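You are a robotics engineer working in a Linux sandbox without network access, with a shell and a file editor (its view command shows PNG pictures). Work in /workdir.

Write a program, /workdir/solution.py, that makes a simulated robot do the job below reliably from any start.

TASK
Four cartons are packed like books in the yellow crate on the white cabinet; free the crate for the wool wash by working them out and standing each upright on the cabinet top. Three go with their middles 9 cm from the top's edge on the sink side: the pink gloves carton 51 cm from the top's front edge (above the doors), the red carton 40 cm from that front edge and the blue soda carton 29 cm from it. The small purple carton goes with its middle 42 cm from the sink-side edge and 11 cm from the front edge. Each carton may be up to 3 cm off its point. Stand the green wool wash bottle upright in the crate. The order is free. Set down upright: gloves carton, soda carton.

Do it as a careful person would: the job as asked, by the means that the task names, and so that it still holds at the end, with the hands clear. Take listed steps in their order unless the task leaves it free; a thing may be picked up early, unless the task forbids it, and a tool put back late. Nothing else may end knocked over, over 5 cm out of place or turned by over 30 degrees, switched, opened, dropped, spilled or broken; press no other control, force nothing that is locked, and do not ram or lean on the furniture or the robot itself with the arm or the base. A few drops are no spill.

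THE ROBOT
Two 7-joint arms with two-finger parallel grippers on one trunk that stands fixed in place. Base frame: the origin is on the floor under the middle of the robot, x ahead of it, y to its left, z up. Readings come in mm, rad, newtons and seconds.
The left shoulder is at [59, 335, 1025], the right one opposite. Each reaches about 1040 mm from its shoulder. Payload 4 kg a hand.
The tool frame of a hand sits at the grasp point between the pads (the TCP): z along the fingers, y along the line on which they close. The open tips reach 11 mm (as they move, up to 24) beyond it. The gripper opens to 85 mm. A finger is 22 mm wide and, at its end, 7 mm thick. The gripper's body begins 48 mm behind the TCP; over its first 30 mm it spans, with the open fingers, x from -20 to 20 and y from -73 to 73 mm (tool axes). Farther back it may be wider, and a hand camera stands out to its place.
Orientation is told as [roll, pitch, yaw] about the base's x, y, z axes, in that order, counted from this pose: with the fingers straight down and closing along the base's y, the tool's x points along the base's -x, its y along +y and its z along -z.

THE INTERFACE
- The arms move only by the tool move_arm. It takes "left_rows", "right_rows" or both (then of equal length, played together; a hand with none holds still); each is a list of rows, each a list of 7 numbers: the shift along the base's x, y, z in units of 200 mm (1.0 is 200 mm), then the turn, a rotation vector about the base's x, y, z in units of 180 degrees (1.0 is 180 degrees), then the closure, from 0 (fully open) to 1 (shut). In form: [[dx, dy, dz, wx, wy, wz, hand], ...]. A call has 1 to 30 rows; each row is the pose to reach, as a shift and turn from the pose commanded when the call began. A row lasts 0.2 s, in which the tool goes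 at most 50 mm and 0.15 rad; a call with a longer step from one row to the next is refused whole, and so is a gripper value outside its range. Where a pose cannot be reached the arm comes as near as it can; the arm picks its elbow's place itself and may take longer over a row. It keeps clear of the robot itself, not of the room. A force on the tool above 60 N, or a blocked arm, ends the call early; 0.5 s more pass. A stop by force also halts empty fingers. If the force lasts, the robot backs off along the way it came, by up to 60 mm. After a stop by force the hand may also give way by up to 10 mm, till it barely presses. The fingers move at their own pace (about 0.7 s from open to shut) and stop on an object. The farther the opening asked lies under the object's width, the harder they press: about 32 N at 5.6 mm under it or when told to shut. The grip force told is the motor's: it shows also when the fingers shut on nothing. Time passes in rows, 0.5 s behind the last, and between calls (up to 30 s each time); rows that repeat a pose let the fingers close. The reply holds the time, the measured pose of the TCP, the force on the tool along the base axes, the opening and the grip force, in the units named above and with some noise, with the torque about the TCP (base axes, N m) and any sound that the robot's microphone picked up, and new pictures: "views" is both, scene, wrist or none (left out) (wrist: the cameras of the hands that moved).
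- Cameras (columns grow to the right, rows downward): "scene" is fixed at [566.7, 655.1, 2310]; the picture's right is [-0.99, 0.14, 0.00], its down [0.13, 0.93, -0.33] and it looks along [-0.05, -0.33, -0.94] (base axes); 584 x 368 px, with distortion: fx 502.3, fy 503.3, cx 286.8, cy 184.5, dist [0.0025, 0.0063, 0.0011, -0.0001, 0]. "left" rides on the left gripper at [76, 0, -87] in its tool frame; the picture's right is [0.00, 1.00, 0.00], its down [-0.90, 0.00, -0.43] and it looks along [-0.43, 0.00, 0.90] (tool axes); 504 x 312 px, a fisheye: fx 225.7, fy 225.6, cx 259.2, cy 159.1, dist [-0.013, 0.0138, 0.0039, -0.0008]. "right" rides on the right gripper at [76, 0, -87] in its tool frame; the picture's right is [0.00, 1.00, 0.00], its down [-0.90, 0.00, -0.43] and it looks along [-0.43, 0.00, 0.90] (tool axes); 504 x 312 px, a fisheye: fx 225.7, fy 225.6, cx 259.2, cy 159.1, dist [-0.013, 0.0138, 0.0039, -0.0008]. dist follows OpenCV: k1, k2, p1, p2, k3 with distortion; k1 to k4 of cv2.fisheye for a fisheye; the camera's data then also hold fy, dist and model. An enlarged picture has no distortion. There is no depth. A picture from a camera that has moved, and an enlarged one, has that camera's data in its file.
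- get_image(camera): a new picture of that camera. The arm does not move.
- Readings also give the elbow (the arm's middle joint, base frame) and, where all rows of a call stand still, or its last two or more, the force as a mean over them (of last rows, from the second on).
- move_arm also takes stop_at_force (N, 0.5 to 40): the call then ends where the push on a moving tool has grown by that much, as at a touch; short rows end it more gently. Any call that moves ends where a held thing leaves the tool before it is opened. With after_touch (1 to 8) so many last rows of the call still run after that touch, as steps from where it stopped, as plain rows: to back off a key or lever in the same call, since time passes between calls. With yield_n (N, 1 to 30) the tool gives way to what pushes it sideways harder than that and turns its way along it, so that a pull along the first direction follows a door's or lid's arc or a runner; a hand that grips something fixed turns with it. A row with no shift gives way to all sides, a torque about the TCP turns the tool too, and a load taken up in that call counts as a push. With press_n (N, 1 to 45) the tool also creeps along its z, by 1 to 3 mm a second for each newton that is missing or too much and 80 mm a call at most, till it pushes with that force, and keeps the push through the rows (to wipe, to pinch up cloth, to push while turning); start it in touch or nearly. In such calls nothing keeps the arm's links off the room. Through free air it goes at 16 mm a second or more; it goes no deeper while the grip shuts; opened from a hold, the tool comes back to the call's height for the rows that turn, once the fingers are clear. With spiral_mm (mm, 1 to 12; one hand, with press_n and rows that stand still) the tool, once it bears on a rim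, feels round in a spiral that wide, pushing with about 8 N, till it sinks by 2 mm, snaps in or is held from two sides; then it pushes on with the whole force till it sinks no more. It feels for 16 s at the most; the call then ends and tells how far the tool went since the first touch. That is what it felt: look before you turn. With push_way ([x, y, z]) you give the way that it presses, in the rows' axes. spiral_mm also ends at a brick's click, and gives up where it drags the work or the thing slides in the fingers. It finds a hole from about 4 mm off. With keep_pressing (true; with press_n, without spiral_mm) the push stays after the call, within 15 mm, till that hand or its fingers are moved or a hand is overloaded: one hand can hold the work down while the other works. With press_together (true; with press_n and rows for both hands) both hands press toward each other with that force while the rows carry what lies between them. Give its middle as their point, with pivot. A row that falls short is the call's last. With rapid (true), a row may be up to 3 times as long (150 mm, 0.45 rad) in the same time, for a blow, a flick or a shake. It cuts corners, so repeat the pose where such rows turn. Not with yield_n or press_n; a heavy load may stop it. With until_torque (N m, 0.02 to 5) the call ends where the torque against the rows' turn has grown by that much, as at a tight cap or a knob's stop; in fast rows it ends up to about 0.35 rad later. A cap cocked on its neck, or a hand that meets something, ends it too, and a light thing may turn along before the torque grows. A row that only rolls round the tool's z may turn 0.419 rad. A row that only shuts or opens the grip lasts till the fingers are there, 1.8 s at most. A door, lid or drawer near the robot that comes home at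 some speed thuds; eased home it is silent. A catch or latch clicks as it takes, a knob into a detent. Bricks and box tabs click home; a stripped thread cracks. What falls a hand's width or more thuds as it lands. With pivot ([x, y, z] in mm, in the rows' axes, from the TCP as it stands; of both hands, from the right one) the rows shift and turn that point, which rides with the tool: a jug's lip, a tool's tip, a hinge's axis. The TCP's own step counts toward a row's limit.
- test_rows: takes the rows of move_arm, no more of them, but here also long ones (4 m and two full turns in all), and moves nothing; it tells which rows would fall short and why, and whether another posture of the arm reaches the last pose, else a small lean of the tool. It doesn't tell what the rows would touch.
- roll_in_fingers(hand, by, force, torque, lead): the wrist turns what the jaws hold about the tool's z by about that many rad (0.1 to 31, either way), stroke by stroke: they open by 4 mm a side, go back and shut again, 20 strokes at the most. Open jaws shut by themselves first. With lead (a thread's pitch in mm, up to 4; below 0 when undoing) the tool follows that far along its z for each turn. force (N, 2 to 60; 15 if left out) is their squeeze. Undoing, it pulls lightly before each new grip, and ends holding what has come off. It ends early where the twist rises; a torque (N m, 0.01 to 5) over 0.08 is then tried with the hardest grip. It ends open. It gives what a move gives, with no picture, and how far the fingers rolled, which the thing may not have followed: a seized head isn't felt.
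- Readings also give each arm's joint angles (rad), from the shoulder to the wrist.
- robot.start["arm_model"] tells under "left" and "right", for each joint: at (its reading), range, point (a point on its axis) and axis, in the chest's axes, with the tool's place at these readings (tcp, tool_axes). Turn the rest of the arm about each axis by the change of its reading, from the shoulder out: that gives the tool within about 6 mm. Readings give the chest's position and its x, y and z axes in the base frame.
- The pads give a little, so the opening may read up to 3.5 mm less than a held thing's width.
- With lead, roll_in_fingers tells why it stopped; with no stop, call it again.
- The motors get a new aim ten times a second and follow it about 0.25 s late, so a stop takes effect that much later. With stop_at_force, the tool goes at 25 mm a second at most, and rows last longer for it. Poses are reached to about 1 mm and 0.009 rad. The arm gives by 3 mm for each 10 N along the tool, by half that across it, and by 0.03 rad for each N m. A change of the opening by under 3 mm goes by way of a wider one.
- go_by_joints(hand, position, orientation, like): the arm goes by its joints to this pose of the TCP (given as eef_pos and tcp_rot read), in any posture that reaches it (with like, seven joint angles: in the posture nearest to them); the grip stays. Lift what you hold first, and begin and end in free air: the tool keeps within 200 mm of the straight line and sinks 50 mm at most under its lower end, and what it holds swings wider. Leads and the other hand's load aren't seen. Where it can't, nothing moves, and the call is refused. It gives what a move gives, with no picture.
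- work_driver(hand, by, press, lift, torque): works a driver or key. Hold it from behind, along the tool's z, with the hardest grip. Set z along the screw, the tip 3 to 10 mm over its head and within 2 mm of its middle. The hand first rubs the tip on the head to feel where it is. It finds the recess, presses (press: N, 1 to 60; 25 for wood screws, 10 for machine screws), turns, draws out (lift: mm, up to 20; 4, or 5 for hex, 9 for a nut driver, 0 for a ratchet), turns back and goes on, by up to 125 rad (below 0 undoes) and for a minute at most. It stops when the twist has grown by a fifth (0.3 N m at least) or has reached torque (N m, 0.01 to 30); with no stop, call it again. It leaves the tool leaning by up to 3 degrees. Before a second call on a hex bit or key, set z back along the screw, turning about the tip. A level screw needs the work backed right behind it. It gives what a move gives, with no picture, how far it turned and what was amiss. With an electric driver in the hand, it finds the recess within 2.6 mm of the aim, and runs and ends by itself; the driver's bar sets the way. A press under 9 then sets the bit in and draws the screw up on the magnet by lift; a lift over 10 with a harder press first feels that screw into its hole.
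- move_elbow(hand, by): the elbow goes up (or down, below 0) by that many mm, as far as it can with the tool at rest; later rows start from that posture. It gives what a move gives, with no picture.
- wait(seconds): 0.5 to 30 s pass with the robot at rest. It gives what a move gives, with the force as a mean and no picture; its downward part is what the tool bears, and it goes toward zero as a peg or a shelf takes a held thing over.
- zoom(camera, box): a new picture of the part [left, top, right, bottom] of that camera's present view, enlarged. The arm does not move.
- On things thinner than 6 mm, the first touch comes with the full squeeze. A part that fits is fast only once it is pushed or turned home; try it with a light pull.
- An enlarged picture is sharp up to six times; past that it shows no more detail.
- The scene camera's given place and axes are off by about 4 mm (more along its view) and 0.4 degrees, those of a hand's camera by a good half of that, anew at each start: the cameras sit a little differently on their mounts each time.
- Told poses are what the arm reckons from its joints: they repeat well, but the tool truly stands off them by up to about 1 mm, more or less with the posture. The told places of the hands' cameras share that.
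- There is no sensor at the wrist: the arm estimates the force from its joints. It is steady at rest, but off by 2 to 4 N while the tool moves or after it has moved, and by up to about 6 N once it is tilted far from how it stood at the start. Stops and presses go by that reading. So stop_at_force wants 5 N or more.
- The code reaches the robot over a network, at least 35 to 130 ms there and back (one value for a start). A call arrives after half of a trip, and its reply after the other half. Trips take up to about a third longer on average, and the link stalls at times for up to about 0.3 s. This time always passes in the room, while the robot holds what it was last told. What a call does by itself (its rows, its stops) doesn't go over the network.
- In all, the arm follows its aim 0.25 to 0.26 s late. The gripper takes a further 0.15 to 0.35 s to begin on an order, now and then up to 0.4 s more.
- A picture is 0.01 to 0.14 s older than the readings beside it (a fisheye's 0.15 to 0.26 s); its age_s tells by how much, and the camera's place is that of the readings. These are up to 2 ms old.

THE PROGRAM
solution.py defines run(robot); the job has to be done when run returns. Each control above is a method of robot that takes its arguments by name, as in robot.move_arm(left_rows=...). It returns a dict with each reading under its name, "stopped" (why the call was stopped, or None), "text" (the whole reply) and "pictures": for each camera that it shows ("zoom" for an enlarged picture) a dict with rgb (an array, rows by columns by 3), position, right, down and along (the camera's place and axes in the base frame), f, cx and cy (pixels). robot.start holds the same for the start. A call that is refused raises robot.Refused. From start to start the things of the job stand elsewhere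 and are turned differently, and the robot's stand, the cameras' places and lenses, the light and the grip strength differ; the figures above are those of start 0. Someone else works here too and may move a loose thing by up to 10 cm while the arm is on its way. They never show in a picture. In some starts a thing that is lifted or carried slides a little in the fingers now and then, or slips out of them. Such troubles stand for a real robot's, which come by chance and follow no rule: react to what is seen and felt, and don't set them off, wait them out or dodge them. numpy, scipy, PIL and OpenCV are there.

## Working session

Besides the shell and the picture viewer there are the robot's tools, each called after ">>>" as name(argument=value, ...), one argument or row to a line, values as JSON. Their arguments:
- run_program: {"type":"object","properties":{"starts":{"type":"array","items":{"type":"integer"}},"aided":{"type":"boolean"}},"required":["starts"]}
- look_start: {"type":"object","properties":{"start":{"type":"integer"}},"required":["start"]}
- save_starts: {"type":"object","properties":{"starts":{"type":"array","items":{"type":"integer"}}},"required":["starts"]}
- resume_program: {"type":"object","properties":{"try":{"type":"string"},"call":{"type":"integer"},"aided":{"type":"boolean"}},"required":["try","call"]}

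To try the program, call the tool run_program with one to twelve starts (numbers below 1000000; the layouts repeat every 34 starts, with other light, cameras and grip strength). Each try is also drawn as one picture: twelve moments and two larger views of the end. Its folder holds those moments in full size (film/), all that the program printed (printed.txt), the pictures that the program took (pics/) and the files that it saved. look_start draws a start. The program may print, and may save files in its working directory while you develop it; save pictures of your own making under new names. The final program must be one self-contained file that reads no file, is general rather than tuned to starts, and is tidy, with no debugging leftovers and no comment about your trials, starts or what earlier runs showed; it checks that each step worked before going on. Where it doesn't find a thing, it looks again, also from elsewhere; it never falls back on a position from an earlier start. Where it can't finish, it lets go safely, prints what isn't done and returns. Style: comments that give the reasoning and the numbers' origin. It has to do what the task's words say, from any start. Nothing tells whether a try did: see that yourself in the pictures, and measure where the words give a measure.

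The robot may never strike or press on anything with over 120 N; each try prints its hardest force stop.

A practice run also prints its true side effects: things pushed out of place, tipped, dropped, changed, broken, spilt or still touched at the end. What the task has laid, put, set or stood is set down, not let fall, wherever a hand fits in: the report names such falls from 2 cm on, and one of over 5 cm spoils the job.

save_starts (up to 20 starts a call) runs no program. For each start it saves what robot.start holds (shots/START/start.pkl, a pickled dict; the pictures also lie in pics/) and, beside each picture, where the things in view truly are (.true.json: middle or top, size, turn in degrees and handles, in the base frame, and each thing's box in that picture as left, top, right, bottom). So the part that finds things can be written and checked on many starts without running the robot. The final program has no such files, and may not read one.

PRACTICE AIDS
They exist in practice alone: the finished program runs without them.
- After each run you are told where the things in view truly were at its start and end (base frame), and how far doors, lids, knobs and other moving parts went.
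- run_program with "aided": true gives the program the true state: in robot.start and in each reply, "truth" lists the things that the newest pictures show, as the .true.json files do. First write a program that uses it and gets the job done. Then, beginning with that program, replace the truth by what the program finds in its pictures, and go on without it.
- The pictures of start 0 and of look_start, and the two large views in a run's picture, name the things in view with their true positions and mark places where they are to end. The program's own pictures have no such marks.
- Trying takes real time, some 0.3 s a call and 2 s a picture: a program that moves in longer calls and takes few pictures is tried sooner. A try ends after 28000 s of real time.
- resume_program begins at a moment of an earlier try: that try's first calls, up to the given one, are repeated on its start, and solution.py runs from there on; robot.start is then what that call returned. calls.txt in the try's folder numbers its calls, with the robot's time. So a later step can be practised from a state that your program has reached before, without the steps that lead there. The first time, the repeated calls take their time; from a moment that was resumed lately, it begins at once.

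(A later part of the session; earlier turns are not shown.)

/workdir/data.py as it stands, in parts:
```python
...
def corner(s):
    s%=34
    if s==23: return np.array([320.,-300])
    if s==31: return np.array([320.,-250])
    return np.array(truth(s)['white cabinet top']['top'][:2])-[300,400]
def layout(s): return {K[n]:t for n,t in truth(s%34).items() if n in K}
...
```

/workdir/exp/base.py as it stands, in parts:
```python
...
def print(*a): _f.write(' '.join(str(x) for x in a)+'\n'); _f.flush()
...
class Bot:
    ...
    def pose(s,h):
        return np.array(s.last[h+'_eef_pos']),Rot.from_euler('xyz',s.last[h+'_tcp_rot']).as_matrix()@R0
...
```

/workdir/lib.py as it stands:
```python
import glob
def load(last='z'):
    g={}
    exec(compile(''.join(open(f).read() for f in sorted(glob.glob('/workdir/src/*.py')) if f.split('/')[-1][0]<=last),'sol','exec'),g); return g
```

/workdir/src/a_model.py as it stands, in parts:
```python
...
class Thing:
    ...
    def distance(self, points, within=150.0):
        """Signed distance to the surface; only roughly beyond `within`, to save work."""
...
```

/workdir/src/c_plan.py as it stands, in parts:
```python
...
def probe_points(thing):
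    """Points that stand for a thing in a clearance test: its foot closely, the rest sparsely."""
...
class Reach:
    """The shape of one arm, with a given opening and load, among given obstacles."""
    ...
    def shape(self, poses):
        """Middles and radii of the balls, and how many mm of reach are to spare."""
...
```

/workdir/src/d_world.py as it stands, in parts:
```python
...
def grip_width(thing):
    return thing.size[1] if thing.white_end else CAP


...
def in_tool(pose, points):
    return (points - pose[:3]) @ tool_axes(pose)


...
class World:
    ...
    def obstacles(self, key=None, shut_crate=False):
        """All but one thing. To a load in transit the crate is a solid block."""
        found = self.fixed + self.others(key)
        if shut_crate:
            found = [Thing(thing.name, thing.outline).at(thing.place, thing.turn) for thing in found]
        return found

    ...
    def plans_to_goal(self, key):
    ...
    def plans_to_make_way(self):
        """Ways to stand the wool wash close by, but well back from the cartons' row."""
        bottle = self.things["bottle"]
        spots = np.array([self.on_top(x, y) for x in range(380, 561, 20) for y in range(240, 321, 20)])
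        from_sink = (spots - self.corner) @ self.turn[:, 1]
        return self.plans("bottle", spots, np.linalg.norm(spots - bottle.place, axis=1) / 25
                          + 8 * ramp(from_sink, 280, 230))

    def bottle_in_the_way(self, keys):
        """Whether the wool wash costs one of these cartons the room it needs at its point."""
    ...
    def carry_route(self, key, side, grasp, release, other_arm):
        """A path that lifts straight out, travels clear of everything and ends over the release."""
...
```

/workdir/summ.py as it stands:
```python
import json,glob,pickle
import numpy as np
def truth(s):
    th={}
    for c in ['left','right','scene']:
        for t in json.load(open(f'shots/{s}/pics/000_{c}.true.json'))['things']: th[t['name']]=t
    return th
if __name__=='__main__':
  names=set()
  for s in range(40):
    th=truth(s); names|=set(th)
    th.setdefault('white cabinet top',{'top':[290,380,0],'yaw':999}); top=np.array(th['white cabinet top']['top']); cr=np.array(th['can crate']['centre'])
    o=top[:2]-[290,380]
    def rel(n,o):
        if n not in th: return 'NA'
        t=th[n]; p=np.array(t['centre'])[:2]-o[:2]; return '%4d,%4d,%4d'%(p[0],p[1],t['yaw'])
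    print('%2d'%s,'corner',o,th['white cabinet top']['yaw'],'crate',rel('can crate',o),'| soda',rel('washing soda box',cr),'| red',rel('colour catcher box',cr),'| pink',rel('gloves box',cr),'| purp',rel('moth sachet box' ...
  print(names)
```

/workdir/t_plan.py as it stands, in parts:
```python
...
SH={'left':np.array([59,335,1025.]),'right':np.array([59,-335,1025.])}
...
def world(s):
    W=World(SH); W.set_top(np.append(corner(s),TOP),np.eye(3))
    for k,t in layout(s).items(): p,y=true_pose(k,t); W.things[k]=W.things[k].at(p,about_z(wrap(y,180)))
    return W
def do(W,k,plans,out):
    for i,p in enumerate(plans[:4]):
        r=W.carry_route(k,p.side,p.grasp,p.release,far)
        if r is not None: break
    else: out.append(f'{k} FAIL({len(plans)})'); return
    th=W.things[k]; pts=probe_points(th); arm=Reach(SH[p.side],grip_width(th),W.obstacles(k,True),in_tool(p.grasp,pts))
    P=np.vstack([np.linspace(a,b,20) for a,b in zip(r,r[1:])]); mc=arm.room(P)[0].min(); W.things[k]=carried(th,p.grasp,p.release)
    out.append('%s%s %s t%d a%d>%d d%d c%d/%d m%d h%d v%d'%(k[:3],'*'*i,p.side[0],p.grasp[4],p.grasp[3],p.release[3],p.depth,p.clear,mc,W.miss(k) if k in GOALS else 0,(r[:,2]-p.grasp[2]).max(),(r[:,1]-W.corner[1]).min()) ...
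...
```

```bash
cd /workdir && cat exp/base.py exp/e3.py exp/e4.py data.py kin0.py t_survey.py t_close.py t_hand.py viz.py mont.py
```

```text
import numpy as np, time, pickle, json
from scipy.spatial.transform import Rotation as Rot
_f=open('log.txt','w')
def print(*a): _f.write(' '.join(str(x) for x in a)+'\n'); _f.flush()
R0=np.diag([-1.,1.,-1.])
def tool_R(az,tilt,flip=True):
    az,tilt=np.radians([az,tilt])
    R=Rot.from_euler('z',az).as_matrix()@Rot.from_euler('y',-tilt).as_matrix()@R0
    return R@np.diag([-1.,-1.,1.]) if flip else R
class Bot:
    def __init__(s,robot):
        s.r=robot; s.last=dict(robot.start); s.hand={'left':0.,'right':0.}; s.n=0; s.log=[]
    def upd(s,rep,tag=''):
        s.last.update(rep); s.rep=rep
        s.log.append((tag,{k:v for k,v in rep.items()}))
        return rep
    def pose(s,h):
        return np.array(s.last[h+'_eef_pos']),Rot.from_euler('xyz',s.last[h+'_tcp_rot']).as_matrix()@R0
    def go(s,h,p=None,R=None,gap=None,step=35,astep=0.12,rv=None,hold=0,tag='',**kw):
        p0,Rc=s.pose(h)
        p=p0 if p is None else np.array(p,float)
        if rv is None: rv=np.zeros(3) if R is None else Rot.from_matrix(R@Rc.T).as_rotvec()
        if gap is not None: s.hand[h]=float(np.clip(1-gap/85,0,1))
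        n=int(max(1,np.ceil(np.linalg.norm(p-p0)/step),np.ceil(np.linalg.norm(rv)/astep)))
        assert n+hold<=30,n
        rows=[[*((p-p0)*k/n/200),*(rv*k/n/np.pi),s.hand[h]] for k in range(1,n+1)]
        rows+=[rows[-1]]*hold
        rows=[[float(x) for x in r] for r in rows]
        t=time.time()
        rep=s.upd(s.r.move_arm(**{h+'_rows':rows},**kw),tag)
        q,Rq=s.pose(h)
        print(tag,h,'t%.1f'%rep['clock'],'p',q,'err',(q-p).round(),'F',rep[h+'_wrist_force'],'gap',rep[h+'_finger_gap'],rep[h+'_gripper_force'],'q',np.round(rep[h+'_joint angles'],1),rep['stopped'] or '',rep.get('sound',''))
        assert rep['stopped'] or np.linalg.norm(q-p)<15
        return rep
    def save(s): pickle.dump(s.log,open('log.pkl','wb'))
N={'pink':'gloves box','red':'colour catcher box','blue':'washing soda box','purple':'moth sachet box','bottle':'wool wash bottle','crate':'can crate','top':'white cabinet top'}
def run(robot):
    b=Bot(robot); t0=time.time()
    try: main(robot,b)
    except AssertionError as e: print('ABORT',e)
    b.save(); print('real',time.time()-t0)
def main(robot,b):
    T={}
    def tr(rep,k=None,h=None):
        for t in rep.get('truth',[]):
            if 'centre' in t or t['name']==N['top']: T[t['name']]=t
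        if k:
            t=T[N[k]]; print('    truth',k,t['centre'],t['yaw'],t['tilt'],'rel',(np.array(t['centre'])-b.pose(h)[0]).round(),'' if any(x['name']==N[k] for x in rep['truth']) else 'OLD')
    tr(robot.start)
    C=lambda k:np.array(T[N[k]]['centre'])
    o=np.array(T[N['top']]['top'])-[300,400,0]
    b.go('left',[380,380,1220],tag='up'); b.go('right',[380,-250,1220],tag='up')
    for h in ['left','right']: b.go(h,rv=np.array([0,0,-np.pi*np.sign(robot.start['arm_model'][h]['axis'][6][2])]),astep=0.3,tag='flip')
    b.go('right',gap=0,hold=4,tag='empty'); S=b.last['right_gripper_force']
    if abs(C('crate')[1]+1)<0.5:
        b.go('left',[380,130,1220],tool_R(-90,65),tag='v')
        b.go('right',[380,-150,1170],tool_R(90,0),tag='v')
        for g in [85,62,50,40]:
            b.go('right',gap=g,tag='gap'); b.upd(robot.zoom(camera='left',box=[180,20,340,180]),'zoom')
        b.go('right',[380,-200,1200],tool_R(0,20),tag='v')
    b.go('left',[380,380,1220],tool_R(-20,30),tag='park')
    def mv(h,k,p,R=None,tag='',**kw):
        r=b.go(h,p,R,tag=tag,views='wrist',**kw); tr(r,k,h)
        if r[h+'_finger_gap']<T[N[k]]['size'][1]*0.66 and k!='bottle' or r[h+'_finger_gap']<30 or (r['stopped'] and tag!='set'):
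            print('LOST',r['text']); b.upd(robot.wait(seconds=1.0)); tr(b.upd(robot.get_image(camera='scene')),k,h); tr(b.upd(robot.get_image(camera=h)),k,h); return False
        return True
    def carton(h,k,tilt,low,goal,az2,under):
      for attempt in range(3):
        if T[N[k]]['tilt']>5 or T[N[k]]['foot_top_z'][0]>880: assert 0,'fallen'
        H=T[N[k]]['size'][2]; W=T[N[k]]['size'][1]; t=np.radians(tilt); e=22.3 if W<50 else 20
        yaw=lambda:(T[N[k]]['yaw']+90)%180-90
        c=C(k); R=tool_R(yaw(),tilt)
        g=np.array([c[0]-8*np.sin(t),c[1],low+e*np.cos(t)+11*np.sin(t)])
        tr(b.go(h,[g[0],g[1],1150],R,gap=W+22,tag=k+' above',views='wrist'),k,h)
        c=C(k); g[:2]=c[0]-8*np.sin(t),c[1]
        tr(b.go(h,g+[0,0,45],tool_R(yaw(),tilt),tag='near',views='wrist'),k,h); r=b.go(h,g,tag='down',stop_at_force=8); assert not r['stopped']
        tr(b.go(h,gap=W-under,tag='shut',views='wrist'),k,h)
        up={'pink':105,'blue':160,'red':178,'purple':105}[k]
        p=np.array([o[0]+goal[0],o[1]+goal[1],g[2]-4]); R2=tool_R(az2,tilt)
        mid=[o[0]+300,g[1]-10,g[2]+up] if k=='pink' else [g[0],p[1],g[2]+up]
        ok=mv(h,k,g+[0,0,15],step=10,tag='lift') and mv(h,k,g+[0,0,45],step=15,tag='lift') and mv(h,k,g+[0,0,80],step=15,tag='lift') and mv(h,k,g+[0,0,up],step=20,tag='lift') and mv(h,k,mid,step=25,tag='carry') and (k!='pink' or mv(h,k,[mid[0],p[1],mid[2]],tag='carry')) and mv(h,k,[p[0],p[1],g[2]+up],R2,step=25,tag='carry') and mv(h,k,p+[0,0,30],step=25,tag='lower') and mv(h,k,p-[0,0,5],stop_at_force=6,tag='set')
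        tr(b.go(h,gap=W+12,tag='open',views='wrist'),k,h)
        q=b.pose(h)[0]; tr(b.go(h,[q[0]-20,q[1],1150],tag='away',views='wrist'),k,h)
        if ok: return
    u=3.0 if S>20 else 4.0
    carton('right','pink',40,1027,(510,90),0,u)
    carton('right','blue',10,1027,(290,90),60,8)
    carton('right','red',30,985,(400,90),70,u+0.5)
    b.go('right',[450,-280,1200],tool_R(0,30),tag='park')
    carton('left','purple',5,968,(110,420),0,u-0.7)
    b.go('left',[380,400,1250],tool_R(0,30),tag='park')
    h='right';k='bottle'
    def cap():
        t=T[N[k]]; a=np.radians(t['yaw']); return np.array([t['centre'][0]+5*np.cos(a),t['centre'][1]+5*np.sin(a),1113])
    for attempt in range(3):
        assert T[N[k]]['tilt']<5
        c=cap(); az=np.degrees(np.arctan2(c[1]+335,c[0]-59)); R=tool_R(az,60)
        tr(b.go(h,c-160*R[:,2],R,gap=85,tag='pre',views='wrist'),k,h); c=cap()
        tr(b.go(h,c-70*R[:,2],tag='pre',views='wrist'),k,h); c=cap(); g=c-5*R[:,2]+[0,0,3]; r=b.go(h,g,tag='in',stop_at_force=8); assert not r['stopped']
        tr(b.go(h,gap=0,tag='shut',views='wrist'),k,h)
        cr=C('crate')
        ok=mv(h,k,g+[0,0,15],step=10,tag='lift') and mv(h,k,g+[0,0,45],step=10,tag='lift') and mv(h,k,[cr[0]+230,o[1]+235,g[2]+45],step=20,tag='carry') and mv(h,k,[cr[0]+200,o[1]+225,g[2]+120],step=20,tag='carry') and mv(h,k,[cr[0],cr[1],g[2]+120],step=20,tag='carry') and mv(h,k,[cr[0],cr[1],g[2]+30],step=20,tag='lower') and mv(h,k,[cr[0],cr[1],g[2]-5],stop_at_force=8,tag='set')
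        tr(b.go(h,gap=85,tag='open',views='wrist'),k,h)
        tr(b.go(h,b.pose(h)[0]-100*R[:,2],tag='away',views='both'),k,h)
        if ok: break
def run(robot):
    b=Bot(robot)
    try: main(robot,b)
    except AssertionError as e: print('ABORT',e)
    b.save()
def both(b,goals,tag,astep=0.13,**kw):
    seg={}
    for h,(p,R) in goals.items():
        p0,Rc=b.pose(h); rv=R if np.ndim(R)==1 else Rot.from_matrix(R@Rc.T).as_rotvec(); seg[h]=(np.array(p)-p0,rv)
    n=int(max(max(np.ceil(np.linalg.norm(d)/40),np.ceil(np.linalg.norm(rv)/astep)) for d,rv in seg.values()))
    n=max(n,1)
    rows={h+'_rows':[[float(x) for x in (*(d*min(k,n)/n/200),*(rv*min(k,n)/n/np.pi),b.hand[h])] for k in range(1,n+3)] for h,(d,rv) in seg.items()}
    r=b.upd(b.r.move_arm(**rows,**kw),tag)
    for h in goals: print(tag,h,r['clock'],(b.pose(h)[0]-goals[h][0]).round(),np.round(r[h+'_joint angles'],2),r[h+'_elbow'],r['stopped'])
def main(robot,b):
    b.log.append(('start',dict(robot.start)))
    H=['left','right']
    both(b,{h:([*b.pose(h)[0][:2],1220],np.zeros(3)) for h in H},'up')
    both(b,{h:(b.pose(h)[0],np.array([0,0,-np.pi*np.sign(robot.start['arm_model'][h]['axis'][6][2]*b.last[h+'_joint angles'][6])])) for h in H},'flip',astep=0.3)
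    for h,p,az,like in [('left',[400,330,1260],-20,[0,-0.3,0,1.6,-0.3,1.3,0.5]),('right',[400,-240,1260],15,[0.4,-0.3,0,1.6,0,1.3,-0.1])]:
        r=b.upd(robot.go_by_joints(hand=h,position=p,orientation=[float(x) for x in Rot.from_matrix(tool_R(az,35)@R0).as_euler('xyz')],like=like),'joints')
        print('joints',h,r['clock'],b.pose(h)[0],np.round(r[h+'_joint angles'],2),r[h+'_elbow'],r['stopped'])
    for h in H: b.upd(robot.get_image(camera=h),'down')
    both(b,{'left':([430,330,1340],tool_R(-25,68)),'right':([430,-240,1300],tool_R(25,68))},'over',views='both')
"""Offline data: every saved picture with the truth that goes with it."""
import pickle,glob,json,numpy as np
N={'pink':'gloves box','red':'colour catcher box','blue':'washing soda box','purple':'moth sachet box','bottle':'wool wash bottle','crate':'can crate','ammonia':'ammonia bottle','jug':'bleach jug'}
K={v:k for k,v in N.items()}
from summ import truth
def corner(s):
    s%=34
    if s==23: return np.array([320.,-300])
    if s==31: return np.array([320.,-250])
    return np.array(truth(s)['white cabinet top']['top'][:2])-[300,400]
def layout(s): return {K[n]:t for n,t in truth(s%34).items() if n in K}
def shots():
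    for s in range(40):
        st=pickle.load(open(f'shots/{s}/start.pkl','rb'))
        for c,p in st['pictures'].items(): yield dict(start=s,tag='start',cam=c,pic=p,T=layout(s),rep=st,seen=set(layout(s)))
def run(d):
    s=int(d.split('start')[1]); T=layout(s); last={}
    for i,(tag,r) in enumerate(pickle.load(open(d+'/log.pkl','rb'))):
        seen=set(); last={**last,**r}
        for t in r.get('truth',[]) or []:
            if t['name'] in K and 'centre' in t: T={**T,K[t['name']]:t}; seen.add(K[t['name']])
        for c,p in (r.get('pictures') or {}).items(): yield dict(start=s,tag=tag,cam=c,pic=p,T=T,rep=last,seen=seen,i=i,dir=d)
def runs(pat):
    for d in sorted(glob.glob('runs/'+pat)):
        if glob.glob(d+'/log.pkl'): yield from run(d)
import numpy as np,pickle
from scipy.spatial.transform import Rotation as Rot
R0=np.diag([-1.,1.,-1.])
class Arm:
    def __init__(s,m,chest):
        s.at=np.array(m['at']); s.pt=np.array(m['point'])+chest; s.ax=np.array(m['axis']); s.ax/=np.linalg.norm(s.ax,axis=1)[:,None]
        s.tcp=np.array(m['tcp'])+chest; s.R=np.array(m['tool_axes']).T; s.rng=np.array(m['range'])
    def fk(s,q):
        R=np.eye(3); t=np.zeros(3); P=[];A=[]
        for i in range(7):
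            P.append(R@s.pt[i]+t); A.append(R@s.ax[i])
            Ri=Rot.from_rotvec(s.ax[i]*(q[i]-s.at[i])).as_matrix()
            t=t+R@(s.pt[i]-Ri@s.pt[i]); R=R@Ri
        return R@s.tcp+t,R@s.R,np.array(P),np.array(A)
    def ik(s,q,p,R,W=np.ones(7),it=6):
        q=np.array(q,float)
        for _ in range(it):
            pp,RR,P,A=s.fk(q)
            e=np.r_[(p-pp)/1000,Rot.from_matrix(R@RR.T).as_rotvec()]
            J=np.vstack([np.cross(A,pp-P).T/1000,A.T])*W
            q=np.clip(q+W*(J.T@np.linalg.solve(J@J.T+1e-5*np.eye(6),e)),s.rng[:,0],s.rng[:,1])
        return q
if __name__=='__main__':
    st=pickle.load(open('shots/0/start.pkl','rb')); log=pickle.load(open('runs/003_start0/log.pkl','rb'))
    for h in ['right','left']:
        a=Arm(st['arm_model'][h],np.array(st['chest position'])); last=st
        for tag,r in log:
            if h+'_joint angles' not in r: continue
            q0=np.array(last[h+'_joint angles']); q1=np.array(r[h+'_joint angles']); last=r
            if abs(q1-q0).max()<0.05 or tag=='flip': continue
            p0,Ra,_,_=a.fk(q0); p1,Rb,P1,_=a.fk(q1); rv=Rot.from_matrix(Rb@Ra.T).as_rotvec(); q=q0
            for k in np.linspace(0,1,30)[1:]: q=a.ik(q,p0+(p1-p0)*k,Rot.from_rotvec(rv*k).as_matrix()@Ra,it=3)
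            print(h,tag,'fkerr',(p1-r[h+'_eef_pos']).round(1),'dq',(q-q1).round(2),'elbow',(a.fk(q)[2][3]-P1[3]).round())
import lib,sys,time; globals().update(lib.load('b'))
from data import *
def true_pose(k,t):
    yaw=t['yaw']+(90 if k=='crate' else 0); p=np.array([*t['centre'][:2],t['foot_top_z'][0]])
    if k=='bottle': p+=5*about_z(yaw)[:,0]
    return p,yaw
if __name__=='__main__':
  for d in sorted(glob.glob('runs/008*'))+['runs/007_start%d'%s for s in (102,109,112,116)]:
    D=[x for x in run(d) if x['tag'] in('down','over') or (x['tag']=='start' and x['cam']!='scene')]; s=D[0]['start']; T=layout(s)
    t0=time.time(); V=[View(x['pic']) for x in D]; C=catalogue(); out=[]; found=[]
    for k,th in C.items():
        z=TOP+th.high[2]/2+(FLOOR if k in GOALS else 0)
        if k in('crate','ammonia','jug'): spots=grid(np.arange(300,1000,30),np.arange(-450,800,30),z)
        elif k in GOALS: spots=grid(np.arange(-80,81,15),np.arange(-110,111,10),0)+[*C['crate'].place[:2],z]
        else: spots=grid(np.arange(30,600,22),np.arange(30,800,22),0)+[*o[:2],z]
        E=Evidence(th,V,found); sc,C[k]=E.search(spots,about_z(np.arange(0,180,30.) if k!='ammonia' else np.zeros(1)),found); found.append(C[k])
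        p,yaw=true_pose(k,T[k]); e=C[k].place-p
        out.append('%s %d,%d,%d (%.1f %.2f)'%(k[:3],*e[:2].round(),wrap(C[k].yaw-yaw,180) if k!='ammonia' else 0,*E.support(C[k])))
        if k=='crate':
            t1=time.time(); o,R,sh=find_top(V,C[k]); out.append('TOP %d,%d,%.2f sh%.1f %.1fs'%(*(o[:2]-corner(s)).round(),np.degrees(np.arcsin(R[1,0])),sh,time.time()-t1))
    print(s,'%.0fs'%(time.time()-t0),' | '.join(out),flush=True)
import lib,sys,time; globals().update(lib.load('b'))
from data import *
from t_survey import true_pose
from collections import defaultdict
rng=np.random.default_rng(0); C=catalogue(); res=defaultdict(list); cur=None; t0=time.time(); n=0
R0=np.diag([-1.,1,-1])
for x in runs('006*'):
    tag=x['tag']
    if ' above' in tag: cur=tag.split()[0]; tag='above'
    if tag=='pre': cur='bottle'
    if x['cam'] not in('left','right') or tag not in('above','near','pre','lift','carry','lower','away') or cur not in x['seen']: continue
    t=x['T'][cur]
    if t['tilt']>6: continue
    if tag in('lift','carry') and rng.random()<0.5: continue
    p,yaw=true_pose(cur,t); th=C[cur]; v=View(x['pic']); h=x['cam']
    if cur!='bottle': p[2]=t['centre'][2]-th.high[2]/2
    Rt=Rotation.from_euler('xyz',x['rep'][h+'_tcp_rot']).as_matrix()@R0; n+=1
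    if tag in('lift','carry','lower'):
        if x['rep'][h+'_gripper_force']<3: continue
        E=Evidence(th,[v],unhidden=True); way=np.cross(Rt[:,1],UP)
        g=th.at(p+UP*rng.uniform(0,15)+way*rng.uniform(-5,5),about_z(yaw))
        fr=[[0,0,5,0,0,0],[*way*5,0,0,0],[0,0,0,*Rt[:,1]*0.05]]
        if cur=='bottle': fr=fr[:2]
        sc,f=E.refine(g,fr,3,22); topc=lambda a:a.place+a.turn[:,2]*a.high[2]
        e=topc(f)-topc(th.at(p,about_z(yaw))); r=[e@way,e[2],f.lean]; tag='hand'
    else:
        E=Evidence(th,[v],unhidden=cur!='bottle')
        g=th.at(p+[*rng.uniform(-12,12,2),0],about_z(yaw+rng.uniform(-10,10)))
        sc,f=E.refine(g,on_a_level(6,6),4,20); e=(f.place-p)@about_z(np.degrees(np.arctan2(-Rt[0,1],Rt[1,1]))); r=[e[0],e[1],wrap(f.yaw-yaw,180)]
    res[cur,tag].append([*r,*E.support(f),x['start'],x['i']])
np.set_printoptions(precision=1,suppress=True,linewidth=200)
for k,v in sorted(res.items()):
    v=np.array(v); w=v[np.argmax(np.abs(v[:,:2]).max(1))]
    print(k,len(v),'mean',v[:,:3].mean(0),'sd',v[:,:3].std(0),'max',np.abs(v[:,:3]).max(0),'sup>%.2f den<%.2f'%(v[:,3].min(),v[:,4].max()),'worst',w[5:].astype(int))
print((time.time()-t0)/n)
import lib,sys,time; globals().update(lib.load('b'))
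from data import *
from t_survey import true_pose
from collections import defaultdict
C=catalogue(); res=defaultdict(list); cur=None; R0=np.diag([-1.,1,-1]); ref=None
for x in runs('006*'):
    tag=x['tag']
    if ' above' in tag: cur=tag.split()[0]
    if tag=='pre': cur='bottle'
    if x['cam'] not in('left','right') or tag not in('shut','lift','carry','lower') or cur not in x['seen']: continue
    t=x['T'][cur]; h=x['cam']
    if x['rep'][h+'_gripper_force']<3 or t['tilt']>25: continue
    p,yaw=true_pose(cur,t); th=C[cur]; v=View(x['pic'])
    Rt=Rotation.from_euler('xyz',x['rep'][h+'_tcp_rot']).as_matrix()@R0; P=np.array(x['rep'][h+'_eef_pos']); way=np.cross(Rt[:,1],UP)
    if cur!='bottle': p[2]=t['centre'][2]-th.high[2]/2
    E=Evidence(th,[v],unhidden=True); topc=lambda a:a.place+a.turn[:,2]*a.high[2]
    fr=[[0,0,4,0,0,0],[*way*4,0,0,0],[*Rt[:,1]*1.5,0,0,0],[*(-way*0.04*th.high[2]/2*np.sign(np.cross(Rt[:,1],UP)@way)),*Rt[:,1]*0.04]]
    if cur=='bottle': fr=fr[:3]
    tt=topc(th.at(p,about_z(yaw)))
    if tag=='shut':
        f=E.refine(th.at(p,about_z(yaw)),fr,3,26)[1]; ref=((f.place-P)@Rt,Rt.T@f.turn,tt-P); res[cur,'ref'].append([(topc(f)-tt)@way,(topc(f)-tt)[2],f.lean,0,0,0,x['start'],x['i']]); continue
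    g=th.at(P+Rt@ref[0],Rt@ref[1]); f=E.refine(g,fr,3,26)[1]; d=topc(f)-topc(g); tz=(tt-P-ref[2])[2]
    ang=np.degrees(Rotation.from_matrix(f.turn@g.turn.T).magnitude())
    res[cur,'diff'].append([d@way,d[2]-tz,ang-t['tilt'],tz,*E.support(f),x['start'],x['i']])
    if abs(tz)>8 or abs(d[2]-tz)>5: print(x['start'],x['i'],cur,'true dz',tz.round(),'tilt',t['tilt'],'seen',d[2].round(),ang.round())
np.set_printoptions(precision=1,suppress=True,linewidth=200)
for k,v in sorted(res.items()):
    v=np.array(v); print(k,len(v),'mean',v[:,:3].mean(0),'sd',v[:,:3].std(0),'max',np.abs(v[:,:3]).max(0),'sup>%.2f den<%.2f'%(v[:,4].min(),v[:,5].max()))
import cv2,numpy as np
PAL={'pink':(255,130,190),'red':(220,0,0),'blue':(0,60,255),'purple':(130,0,200),'green':(0,200,0),'lemon':(255,255,150),'yellow':(230,160,0)}
def masks(v):
    im=np.repeat((np.clip((v.value-0.18)/0.14,0,1)*110)[...,None],3,2).astype(np.uint8)
    for c,col in PAL.items(): im[v.masks[c]]=col
    return im[...,::-1].copy()
def outline(im,v,th,col=(255,255,255),k=1):
    P=th.skin(4)[0]@th.turn.T+th.place; seen=(P-v.eye)@v.axes
    if seen[:,2].min()<5: seen=seen[seen[:,2]>5]
    if not len(seen): return
    u,w=v.pixels(seen); m=np.zeros(im.shape[:2],np.uint8); r=max(1,int(3*k*v.picture['f']/np.linalg.norm(th.middle-v.eye)))
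    ok=(u*k>=0)&(w*k>=0)&(u*k<im.shape[1]-1)&(w*k<im.shape[0]-1); m[np.round(w[ok]*k).astype(int),np.round(u[ok]*k).astype(int)]=1
    m=cv2.morphologyEx(m,cv2.MORPH_CLOSE,np.ones((4*r+1,4*r+1),np.uint8)); cv2.drawContours(im,cv2.findContours(m,cv2.RETR_EXTERNAL,cv2.CHAIN_APPROX_SIMPLE)[0],-1,col,1)
import sys,cv2,numpy as np
def mont(ims,cols):
    h=max(i.shape[0] for i in ims); w=max(i.shape[1] for i in ims)
    rows=(len(ims)+cols-1)//cols
    M=np.zeros((rows*h,cols*w,3),np.uint8)
    for i,im in enumerate(ims): M[i//cols*h:i//cols*h+im.shape[0],i%cols*w:i%cols*w+im.shape[1]]=im
    return M
if __name__=='__main__':
    out,cols,d=sys.argv[1],int(sys.argv[2]),sys.argv[3]
    ims=[]
    for n in sys.argv[4:]:
        im=cv2.imread(f'{d}/{n}.png'); cv2.putText(im,n,(5,18),0,0.6,(0,0,255),2); ims.append(im)
    cv2.imwrite(out,mont(ims,cols))
```

View /workdir/start0/pics/000_scene.png

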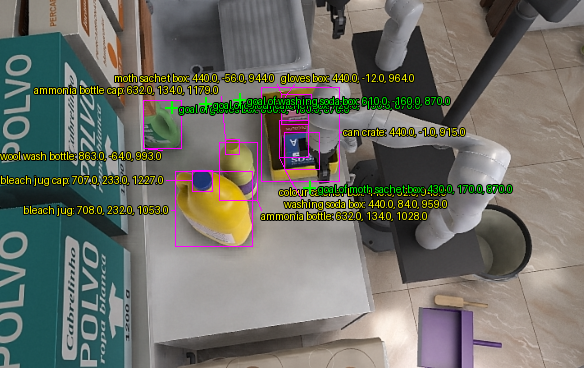

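```bash
cd /workdir && cat > lay.py <<'E'
from data import *
for s in range(34):
    o=corner(s); L=layout(s)
    f=lambda k:'%s(%d,%d,%d)'%(k[:3],L[k]['centre'][0]-o[0],L[k]['centre'][1]-o[1],L[k]['yaw'])
    print(s,o.astype(int),*[f(k) for k in('crate','blue','bottle','ammonia')])
E
python3 lay.py; time python3 t_plan.py "range(0,34,3)"
```

```text
0 [ 320 -250] cra(120,249,-90) blu(120,334,0) bot(543,186,-12) amm(312,384,-49)
1 [ 320 -250] cra(120,235,-90) blu(89,333,0) bot(491,217,144) amm(312,370,-49)
2 [ 320 -250] cra(120,249,-90) blu(120,334,0) bot(477,301,75) amm(312,384,-49)
3 [ 320 -250] cra(120,197,-90) blu(120,282,0) bot(503,192,123) amm(312,332,-49)
4 [ 320 -250] cra(120,207,-90) blu(156,305,0) bot(553,178,-8) amm(312,341,-49)
5 [ 370 -250] cra(120,241,-90) blu(120,326,0) bot(388,231,-107) amm(312,376,-49)
6 [ 320 -250] cra(90,170,-90) blu(130,265,0) bot(453,171,2) amm(281,305,-49)
7 [ 370 -200] cra(87,170,-90) blu(87,255,0) bot(576,309,-141) amm(279,305,-49)
8 [ 370 -300] cra(120,223,-90) blu(87,321,0) bot(461,221,122) amm(312,358,-49)
9 [ 320 -250] cra(120,225,-90) blu(120,310,0) bot(434,212,5) amm(312,360,-49)
10 [ 420 -200] cra(120,214,-90) blu(153,308,0) bot(529,293,4) amm(312,349,-49)
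11 [ 370 -300] cra(120,227,-90) blu(142,323,0) bot(577,362,-88) amm(312,362,-49)
12 [ 320 -250] cra(94,170,-90) blu(69,264,0) bot(388,232,-35) amm(286,305,-49)
13 [ 320 -250] cra(120,228,-90) blu(125,321,0) bot(361,231,-175) amm(312,363,-49)
14 [ 320 -150] cra(102,170,-90) blu(102,255,0) bot(565,305,-180) amm(294,305,-49)
15 [ 370 -300] cra(98,170,-90) blu(123,263,0) bot(563,318,20) amm(290,305,-49)
16 [ 370 -250] cra(82,170,-90) blu(82,255,0) bot(540,345,126) amm(274,305,-49)
17 [ 320 -300] cra(120,219,-90) blu(101,318,0) bot(497,267,30) amm(312,354,-49)
18 [ 370 -300] cra(120,238,-90) blu(120,323,0) bot(469,204,25) amm(312,373,-49)
19 [ 320 -200] cra(120,254,-90) blu(120,339,0) bot(538,290,180) amm(312,389,-49)
20 [ 370 -300] cra(120,197,-90) blu(144,290,0) bot(479,210,1) amm(312,332,-49)
21 [ 320 -300] cra(120,220,-90) blu(120,305,0) bot(576,287,69) amm(312,355,-49)
22 [ 370 -200] cra(88,170,-90) blu(109,265,0) bot(526,265,-88) amm(280,305,-49)
23 [ 320 -300] cra(76,170,-90) blu(55,269,0) bot(551,292,-110) amm(268,305,-49)
24 [ 320 -250] cra(120,208,-90) blu(120,293,0) bot(482,194,-58) amm(312,343,-49)
25 [ 320 -250] cra(120,229,-90) blu(120,314,0) bot(451,217,145) amm(312,364,-49)
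26 [ 370 -250] cra(120,208,-90) blu(120,293,0) bot(496,265,-10) amm(312,343,-49)
27 [ 320 -250] cra(120,214,-90) blu(120,299,0) bot(534,184,24) amm(312,349,-49)
28 [ 320 -250] cra(120,256,-90) blu(120,341,0) bot(376,217,-6) amm(312,391,-49)
29 [ 320 -250] cra(120,207,-90) blu(120,292,0) bot(527,252,74) amm(312,342,-49)
30 [ 320 -250] cra(119,256,-90) blu(79,354,0) bot(512,188,157) amm(312,391,-49)
31 [ 320 -250] cra(72,170,-90) blu(66,264,0) bot(539,234,-107) amm(264,305,-49)
32 [320  50] cra(120,194,-90) blu(120,279,0) bot(563,412,-73) amm(312,329,-49)
33 [ 320 -350] cra(120,209,-90) blu(120,294,0) bot(576,352,88) amm(312,344,-49)
0 6s pin r t35 a0>12 d27 c25/25 m0 h191 v81|blu r t10 a0>67 d17 c30/4 m0 h200 v81|red r t30 a0>64 d37 c14/20 m7 h186 v86|pur l t10 a0>-3 d40 c20/24 m7 h131 v194|bottle FAIL(24)
3 5s pin r t40 a0>32 d27 c23/24 m7 h191 v61|blu r t10 a0>67 d17 c28/29 m0 h204 v64|red r t20 a0>54 d40 c13/18 m7 h188 v-52|pur r t10 a0>53 d40 c30/29 m0 h143 v142|bot l t70 a-17>-45 d28 c30/24 m0 h238 v198
6 8s bot r t60 a19>26 d28 c28/29 m0 h79 v168|pin r t35 a0>12 d27 c30/29 m0 h191 v88|blu r t10 a0>67 d23 c30/14 m0 h204 v88|red r t30 a0>64 d37 c14/20 m7 h139 v86|pur r t10 a0>53 d40 c30/29 m0 h142 v115|bot r t60 a26>35 d28 c30/29 m0 h226 v165
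9 5s pin r t35 a0>12 d27 c30/27 m0 h191 v87|blu r t10 a0>67 d17 c30/23 m0 h200 v88|red r t30 a0>64 d37 c14/20 m7 h188 v-53|pur l t10 a0>-23 d40 c28/28 m0 h131 v170|bot l t60 a-28>-43 d28 c30/21 m0 h140 v215
12 5s pin r t35 a0>12 d27 c30/29 m0 h191 v88|blu r t10 a0>67 d23 c30/23 m0 h196 v88|red r t30 a0>64 d37 c14/20 m7 h194 v-54|pur r t10 a0>53 d40 c30/29 m0 h142 v115|bot r t60 a25>35 d28 c30/26 m0 h236 v146
15 4s pin r t45 a0>8 d27 c30/29 m0 h191 v89|blu r t10 a0>61 d23 c30/26 m0 h194 v80|red r t45 a0>69 d28 c15/21 m7 h149 v77|pur r t10 a0>47 d40 c30/29 m0 h158 v115|bottle FAIL(12)
18 5s pin r t45 a0>28 d27 c30/29 m0 h191 v84|blu r t10 a0>61 d17 c30/19 m0 h195 v76|red r t45 a0>69 d28 c15/24 m7 h214 v73|pur l t10 a0>-7 d40 c29/29 m7 h138 v183|bot r t60 a17>32 d28 c30/28 m0 h153 v203
21 5s pin r t35 a0>9 d27 c30/29 m0 h191 v86|blu r t10 a0>62 d17 c30/29 m0 h202 v78|red r t25 a0>70 d40 c13/22 m7 h165 v79|pur r t10 a0>30 d40 c29/28 m0 h131 v165|bottle FAIL(22)
24 5s pin r t45 a0>42 d27 c17/19 m7 h191 v35|blu r t10 a0>67 d17 c30/29 m0 h204 v67|red r t25 a0>64 d40 c12/22 m7 h188 v-42|pur r t10 a0>53 d40 c30/29 m0 h139 v153|bot r t60 a20>37 d28 c30/19 m0 h157 v187
27 5s pin r t35 a0>22 d27 c20/27 m7 h196 v67|blu r t10 a0>67 d17 c30/27 m0 h199 v87|red r t20 a0>54 d40 c14/16 m7 h162 v87|pur r t10 a0>43 d40 c30/28 m0 h131 v159|bot l t70 a-26>-44 d27 c30/6 m0 h146 v189
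30 5s pin r t35 a0>12 d27 c25/29 m7 h191 v78|blu r t10 a0>67 d24 c30/17 m0 h209 v88|red r t20 a0>54 d40 c14/20 m7 h197 v-36|pur l t10 a0>-3 d40 c15/17 m7 h141 v201|bot r t70 a19>41 d28 c30/29 m0 h145 v187
33 4s pin r t35 a0>5 d27 c30/29 m0 h191 v84|blu r t10 a0>67 d17 c30/27 m0 h195 v88|red r t20 a0>56 d40 c14/14 m7 h139 v87|pur r t10 a0>47 d40 c30/29 m0 h131 v154|bot r t70 a12>-3 d23 c30/11 m0 h218 v209
real	1m9.432s
user	1m8.353s
sys	0m1.201s
```

```bash
cd /workdir && cat > t_dbg.py <<'E'
from t_plan import *
np.set_printoptions(precision=0,suppress=True,linewidth=200)
def why(arm,pose):
    m,r,sp=arm.shape(pose[None]); o=[]
    for ob in arm.obstacles:
        d=(ob.distance(m,r+ROOMY)-r)[0]
        if d.min()<ROOMY-1: i=d.argmin(); o.append('%s:%d(%s)'%(getattr(ob,'name','arm'),d.min(),'hand%d'%i if i<len(arm.hand)-len(arm.load) else 'load' if i<len(arm.hand) else 'arm'))
    return 'spare %d '%sp[0]+' '.join(o)
if __name__=='__main__':
  for s in eval(sys.argv[1]):
    W=world(s); out=[]
    if W.bottle_in_the_way(['pink','blue','red']): do(W,'bottle',W.plans_to_make_way(),out)
    for k in ['pink','blue','red','purple']: do(W,k,W.plans_to_goal(k),out)
    print(s,out); k='bottle'; th=W.things[k]
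    for p in W.plans_to_goal(k)[:6]:
        pts=probe_points(th); pts[:,2]-=SAG*(pts[:,2]<th.place[2]+1)
        arm=Reach(SH[p.side],grip_width(th),W.obstacles(k,True),in_tool(p.grasp,pts))
        print(p.side,'%.1f'%p.cost,p.grasp,p.release,why(arm,p.grasp+35*RISE),'|',why(arm,p.release+120*RISE),'|',W.carry_route(k,p.side,p.grasp,p.release,far) is not None)
E
python3 t_dbg.py "[0,7,15,21]"
```

```text
0 ['pin r t35 a0>12 d27 c25/25 m0 h191 v81', 'blu r t10 a0>67 d17 c30/4 m0 h200 v81', 'red r t30 a0>64 d37 c14/20 m7 h186 v86', 'pur l t10 a0>-3 d40 c20/24 m7 h131 v194']
right 17.1 [ 860.  -68. 1141.   18.   70.] [ 433.   -5. 1145.   31.   70.] spare 117 cabinet and sink:20(load) wall:20(load) gas pipe:2(load) pink gloves carton:25(load) | spare 138 crate:19(load) | False
right 17.7 [ 860.  -66. 1141.    8.   70.] [ 433.   -5. 1145.   31.   70.] spare 111 cabinet and sink:20(load) wall:20(load) gas pipe:2(load) pink gloves carton:25(load) | spare 138 crate:19(load) | False
right 17.7 [ 861.  -69. 1141.   28.   70.] [ 433.   -5. 1145.   31.   70.] spare 111 cabinet and sink:20(load) wall:20(load) gas pipe:2(load) pink gloves carton:25(load) | spare 138 crate:19(load) | False
left 18.3 [ 860.  -64. 1141.   -6.   70.] [ 433.    3. 1145.  -31.   70.] spare 47 cabinet and sink:20(load) wall:20(load) gas pipe:2(load) pink gloves carton:25(load) | spare 139 crate:19(load) | False
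right 18.3 [ 860.  -65. 1141.   -2.   70.] [ 433.   -5. 1145.   31.   70.] spare 92 cabinet and sink:20(load) wall:20(load) gas pipe:2(load) pink gloves carton:25(load) | spare 138 crate:19(load) | False
right 18.3 [ 862.  -70. 1141.   38.   70.] [ 433.   -5. 1145.   31.   70.] spare 92 cabinet and sink:20(load) wall:20(load) gas pipe:2(load) pink gloves carton:25(load) | spare 138 crate:19(load) | False
7 ['pin r t45 a0>15 d27 c30/29 m0 h191 v88', 'blu r t15 a0>60 d17 c30/29 m0 h211 v69', 'red r t45 a0>67 d28 c14/19 m7 h189 v-56', 'pur l t10 a0>-15 d40 c30/29 m0 h142 v115']
left 21.9 [ 934.  105. 1145.    5.   70.] [ 451.  -25. 1149.  -43.   70.] spare 36 cabinet and sink:20(load) wall:0(load) gas pipe:12(load) | spare 154 crate:19(load) | False
left 28.5 [ 934.  104. 1147.   15.   80.] [ 449.  -27. 1151.  -23.   80.] spare 34 cabinet and sink:20(load) wall:0(load) gas pipe:12(load) ammonia bottle:23(hand34) | spare 132 crate:19(load) | False
left 29.1 [ 935.  106. 1143.   -5.   60.] [ 452.  -25. 1147.  -43.   60.] spare 14 cabinet and sink:20(load) wall:0(load) gas pipe:12(load) wall box:28(hand12) | spare 207 crate:19(load) | False
right 30.3 [ 934.  102. 1148.   27.   90.] [ 455.  -38. 1152.   77.   90.] spare 40 cabinet and sink:20(load) wall:0(load) gas pipe:12(load) | spare 87 crate:19(load) | False
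right 32.4 [ 935.  102. 1147.   27.   80.] [ 449.  -31. 1151.    7.   80.] spare 21 cabinet and sink:20(load) wall:0(load) gas pipe:12(load) | spare 133 crate:19(load) | False
left 33.6 [ 934.  104. 1148.   15.   70.] [ 451.  -25. 1152.  -43.   70.] spare 7 cabinet and sink:20(load) wall:0(load) gas pipe:12(load) | spare 157 crate:19(load) | False
15 ['pin r t45 a0>8 d27 c30/29 m0 h191 v89', 'blu r t10 a0>61 d23 c30/26 m0 h194 v80', 'red r t45 a0>69 d28 c15/21 m7 h149 v77', 'pur r t10 a0>47 d40 c30/29 m0 h158 v115']
right 20.4 [ 930.   17. 1137.   22.   80.] [ 460. -128. 1141.  -13.   80.] spare 62 cabinet and sink:20(load) wall:0(load) | spare 89 crate:19(load) | False
right 22.2 [ 930.   17. 1141.   22.   70.] [ 460. -130. 1145.   -3.   70.] spare 30 cabinet and sink:20(load) wall:0(load) | spare 129 crate:19(load) | False
right 23.1 [ 931.   15. 1137.   32.   80.] [ 460. -128. 1141.  -13.   80.] spare 55 cabinet and sink:20(load) wall:0(load) | spare 89 crate:19(load) | False
right 24.4 [ 930.   15. 1134.   32.   90.] [ 460. -128. 1138.  -13.   90.] spare 74 cabinet and sink:20(load) wall:0(load) | spare 74 crate:19(load) | False
right 25.2 [ 930.   18. 1143.   12.   70.] [ 460. -130. 1147.   -3.   70.] spare 23 cabinet and sink:20(load) wall:0(load) | spare 129 crate:19(load) | False
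right 27.2 [ 931.   15. 1141.   32.   70.] [ 460. -130. 1145.   -3.   70.] spare 23 cabinet and sink:20(load) wall:0(load) | spare 129 crate:19(load) | False
21 ['pin r t35 a0>9 d27 c30/29 m0 h191 v86', 'blu r t10 a0>62 d17 c30/29 m0 h202 v78', 'red r t25 a0>70 d40 c13/22 m7 h165 v79', 'pur r t10 a0>30 d40 c29/28 m0 h131 v165']
left 25.3 [ 891.   -6. 1143.  -22.   60.] [ 435.  -75. 1147.  -47.   60.] spare 25 cabinet and sink:20(load) wall:2(load) gas pipe:-2(load) wall box:28(hand12) | spare 220 crate:19(load) | False
left 27.4 [ 890.   -7. 1153.  -12.   70.] [ 435.  -74. 1157.  -47.   70.] spare 57 cabinet and sink:20(load) wall:2(load) gas pipe:-2(load) | spare 174 crate:19(load) | False
left 30.1 [ 891.   -7. 1144.  -12.   60.] [ 435.  -75. 1148.  -47.   60.] spare 19 cabinet and sink:20(load) wall:2(load) gas pipe:-2(load) wall box:27(hand12) | spare 221 crate:19(load) | False
left 33.2 [ 890.   -8. 1155.   -2.   70.] [ 435.  -74. 1159.  -47.   70.] spare 38 cabinet and sink:20(load) wall:2(load) gas pipe:-2(load) | spare 176 crate:19(load) | False
left 34.1 [ 890.   -5. 1155.  -22.   70.] [ 435.  -74. 1159.  -47.   70.] spare 62 cabinet and sink:20(load) wall:2(load) gas pipe:-2(load) bleach jug:14(hand33) | spare 176 crate:19(load) | False
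right 36.0 [ 890.   -9. 1155.    1.   70.] [ 432.  -82. 1159.   14.   70.] spare 44 cabinet and sink:20(load) wall:2(load) gas pipe:-2(load) | spare 143 crate:19(load) | False
```

```bash
cd /workdir && ls runs; grep -rh -A6 "fall short" runs/*/printed.txt runs/*/log.txt 2>/dev/null | cut -c1-600 | head -30; python3 - <<'E'
import pickle
L=pickle.load(open('runs/006_start59/log.pkl','rb'))
for tag,r in L:
    if r.get('stopped') or 'heard' in r['text']: print(tag,repr(r['stopped']),[k for k in r if k not in L[0][1]],[l for l in r['text'].split('\n') if 'heard' in l])
print(L[0][1].keys()); print(L[0][1]['text'])
st=pickle.load(open('shots/0/start.pkl','rb')); print(st.keys()); print(st['arm_model']['right'])
E
```

```text
003_start0
004_start2
005_start2
005_start9
006_start35
006_start36
006_start43
006_start47
006_start58
006_start59
006_start62
006_start63
006_start69
006_start70
006_start93
006_start96
007_start100
007_start102
007_start109
007_start112
007_start116
007_start125
008_start108
008_start117
008_start125
008_start133
008_start134
008_start135
0.7526373863220215 {'stopped': None, 'text': 'right hand would fall short: row 2, 3 (row 2: joint 4 at its end (1 is at the shoulder); short by 110.0 mm and 0.0 rad; no clear posture reaches the last pose from here)', 'right hand would fall short': 'row 2, 3 (row 2: joint 4 at its end (1 is at the shoulder); short by 110.0 mm and 0.0 rad; no clear posture reaches the last pose from here)', 'truth': [{'name': 'gloves box', 'centre': [440.0, -12.0, 964.0], 'size': [100.0, 40.0, 180.0], 'yaw': 0.0, 'tilt': 0, 'foot_top_z': [874.0, 1054.0]}, {'name': 'white cabinet top', 'top': [620.0, 150.0, 870.
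v right t20.9 real4.9 p [ 499.9 -249.1 1250.5] err [-0.1  0.9  0.5] aerr 0.006 F [-0.2, 0.8, -1.3] T [0.04, -0.09, -0.01] gap 85.1 0.0 q [0.443, -0.379, 0.387, 2.299, 0.988, -0.29, -0.777] el [-76.2, -401.0, 1417.0] None
v right t22.9 real4.8 p [ 599.5 -300.5 1149.2] err [-0.5 -0.5 -0.8] aerr 0.005 F [-1.7, 1.7, -1.8] T [0.05, -0.19, -0.17] gap 85.1 0.2 q [0.195, 0.4, 0.918, 2.075, 1.342, -1.525, -0.86] el [227.0, -305.1, 1410.0] None
v right t24.7 real4.2 p [ 741.2 -200.  1131. ] err [1.2 0.  1. ] aerr 0.005 F [0.1, 0.9, 0.5] T [0.03, 0.13, 0.12] gap 85.1 0.1 q [0.33, 0.637, 0.81, 1.644, 1.223, -1.312, -1.122] el [303.1, -254.9, 1360.0] None
v right t26.9 real4.2 p [ 679.1  -81.  1159.8] err [-0.9 -1.  -0.2] aerr 0.009 F [1.4, 2.7, 0.1] T [0.09, 0.05, -0.28] gap 85.1 0.0 q [1.485, 0.689, 1.377, 1.946, 0.164, -0.349, -0.833] el [94.0, -58.9, 1345.9] None
v right t29.5 real5.0 p [ 499.8 -199.8 1349.3] err [-0.2  0.2 -0.7] aerr 0.007 F [-0.6, 2.5, -2.4] T [0.33, -0.12, -0.22] gap 85.1 0.0 q [2.112, 0.557, 2.286, 2.44, 0.262, -1.0, -0.688] el [-43.3, -127.9, 1379.1] None
v left t32.8 real6.9 p [ 450.2  330.  1349.8] err [ 0.2  0.  -0.2] aerr 0.004 F [0.2, 1.1, 1.9] T [0.06, 0.24, 0.25] gap 85.1 0.1 q [1.463, -1.187, 0.726, 2.426, -0.522, -0.572, 1.346] el [25.1, 717.0, 1185.9] None
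set "stopped in row 2 (right hand): the force on the tool changed by as much as was asked; the commanded pose now lies on the row's line, as far along as the tool got" ["right joints allow a turn about the tool's z of", 'stopped in row 2 (right hand)'] []
lift 'stopped in row 1 (right hand): the held thing left the tool; the commanded pose is now the measured one' ["right joints allow a turn about the tool's z of", 'stopped in row 1 (right hand)'] []
set "stopped in row 1 (right hand): the force on the tool changed by as much as was asked; the commanded pose now lies on the row's line, as far along as the tool got" ["right joints allow a turn about the tool's z of", 'stopped in row 1 (right hand)'] []
set "stopped in row 1 (right hand): the force on the tool changed by as much as was asked; the commanded pose now lies on the row's line, as far along as the tool got" ["right joints allow a turn about the tool's z of", 'stopped in row 1 (right hand)'] []
set "stopped in row 1 (left hand): the force on the tool changed by as much as was asked; the commanded pose now lies on the row's line, as far along as the tool got" ['stopped in row 1 (left hand)'] []
lift 'stopped in row 4 (right hand): the held thing left the tool; the commanded pose is now the measured one' ["right joints allow a turn about the tool's z of", 'heard', 'stopped in row 4 (right hand)'] ['heard: thud']
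dict_keys(['stopped', 'text', 'clock', 'left_eef_pos', 'left_tcp_rot', 'left_wrist_force', 'left_torque', 'left_finger_gap', 'left_gripper_force', 'left_joint angles', 'left_elbow', 'right_eef_pos', 'right_tcp_rot', 'right_wrist_force', 'right_torque', 'right_finger_gap', 'right_gripper_force', 'right_joint angles', 'right_elbow', "left joints allow a turn about the tool's z of", 'chest position', 'chest axes', 'truth', 'pictures'])
clock: 4.9
left_eef_pos: [379.7, 380.1, 1220.2]
left_tcp_rot: [-0.002, -0.002, 0.002]
left_wrist_force: [0.0, 1.2, 0.6]
left_torque: [-0.38, -0.11, 0.28]
left_finger_gap: 85.2
left_gripper_force: 0.0
left_joint angles: [-1.196, 0.428, -1.731, 1.223, 0.456, 1.948, 2.77]
left_elbow: [110.1, 491.8, 1410.0]
right_eef_pos: [340.3, -159.6, 1187.5]
right_tcp_rot: [0.002, -0.002, 0.0]
right_wrist_force: [0.4, 0.2, -1.6]
right_torque: [0.06, 0.09, 0.08]
right_finger_gap: 85.2
right_gripper_force: 0.0
right_joint angles: [0.637, 0.038, 0.101, 1.367, -0.005, 1.733, 2.606]
right_elbow: [77.0, -324.1, 1444.9]
left joints allow a turn about the tool's z of: [0.349, -6.283]
chest position: [-0.0, -0.1, 1024.8]
chest axes: [[1.0, 0.0, 0.0], [0.0, 1.0, 0.0], [0.0, 0.0, 1.0]]
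dict_keys(['stopped', 'text', 'clock', 'left_eef_pos', 'left_tcp_rot', 'left_wrist_force', 'left_torque', 'left_finger_gap', 'left_gripper_force', 'left_joint angles', 'left_elbow', 'right_eef_pos', 'right_tcp_rot', 'right_wrist_force', 'right_torque', 'right_finger_gap', 'right_gripper_force', 'right_joint angles', 'right_elbow', 'chest position', 'chest axes', 'pictures', 'arm_model'])
{'at': [0.56043, -0.03176, 0.07854, 1.4378, 0.00209, 1.73538, 2.65936], 'range': [[-3.05433, 3.05433], [-2.19911, 2.19911], [-3.05433, 3.05433], [0.03491, 2.53073], [-3.05433, 3.05433], [-2.04204, 2.04204], [-3.05433, 3.05433]], 'point': [[60.0, -330.0, -128.4], [62.9, -334.6, 0.0], [60.6, -343.5, 210.3], [52.0, -341.4, 420.6], [231.2, -240.5, 454.7], [323.8, -192.0, 472.1], [323.7, -191.8, 304.6]], 'axis': [[0.0, 0.0, 1.0], [-0.5316, 0.847, 0.0], [0.0269, 0.0169, -0.9995], [-0.4635, 0.8861, 0.0025], [-0.8743, -0.4569, -0.1639], [-0.4632, 0.8862, 0.0004], [0.0001, -0.0003, 1.0]], 'slides': [False, False, False, False, False, False, False], 'tcp': [323.6, -191.7, 162.6], 'tool_axes': [[-1.0, 0.0005, 0.0001], [0.0005, 1.0, 0.0003], [-0.0001, 0.0003, -1.0]]}
```

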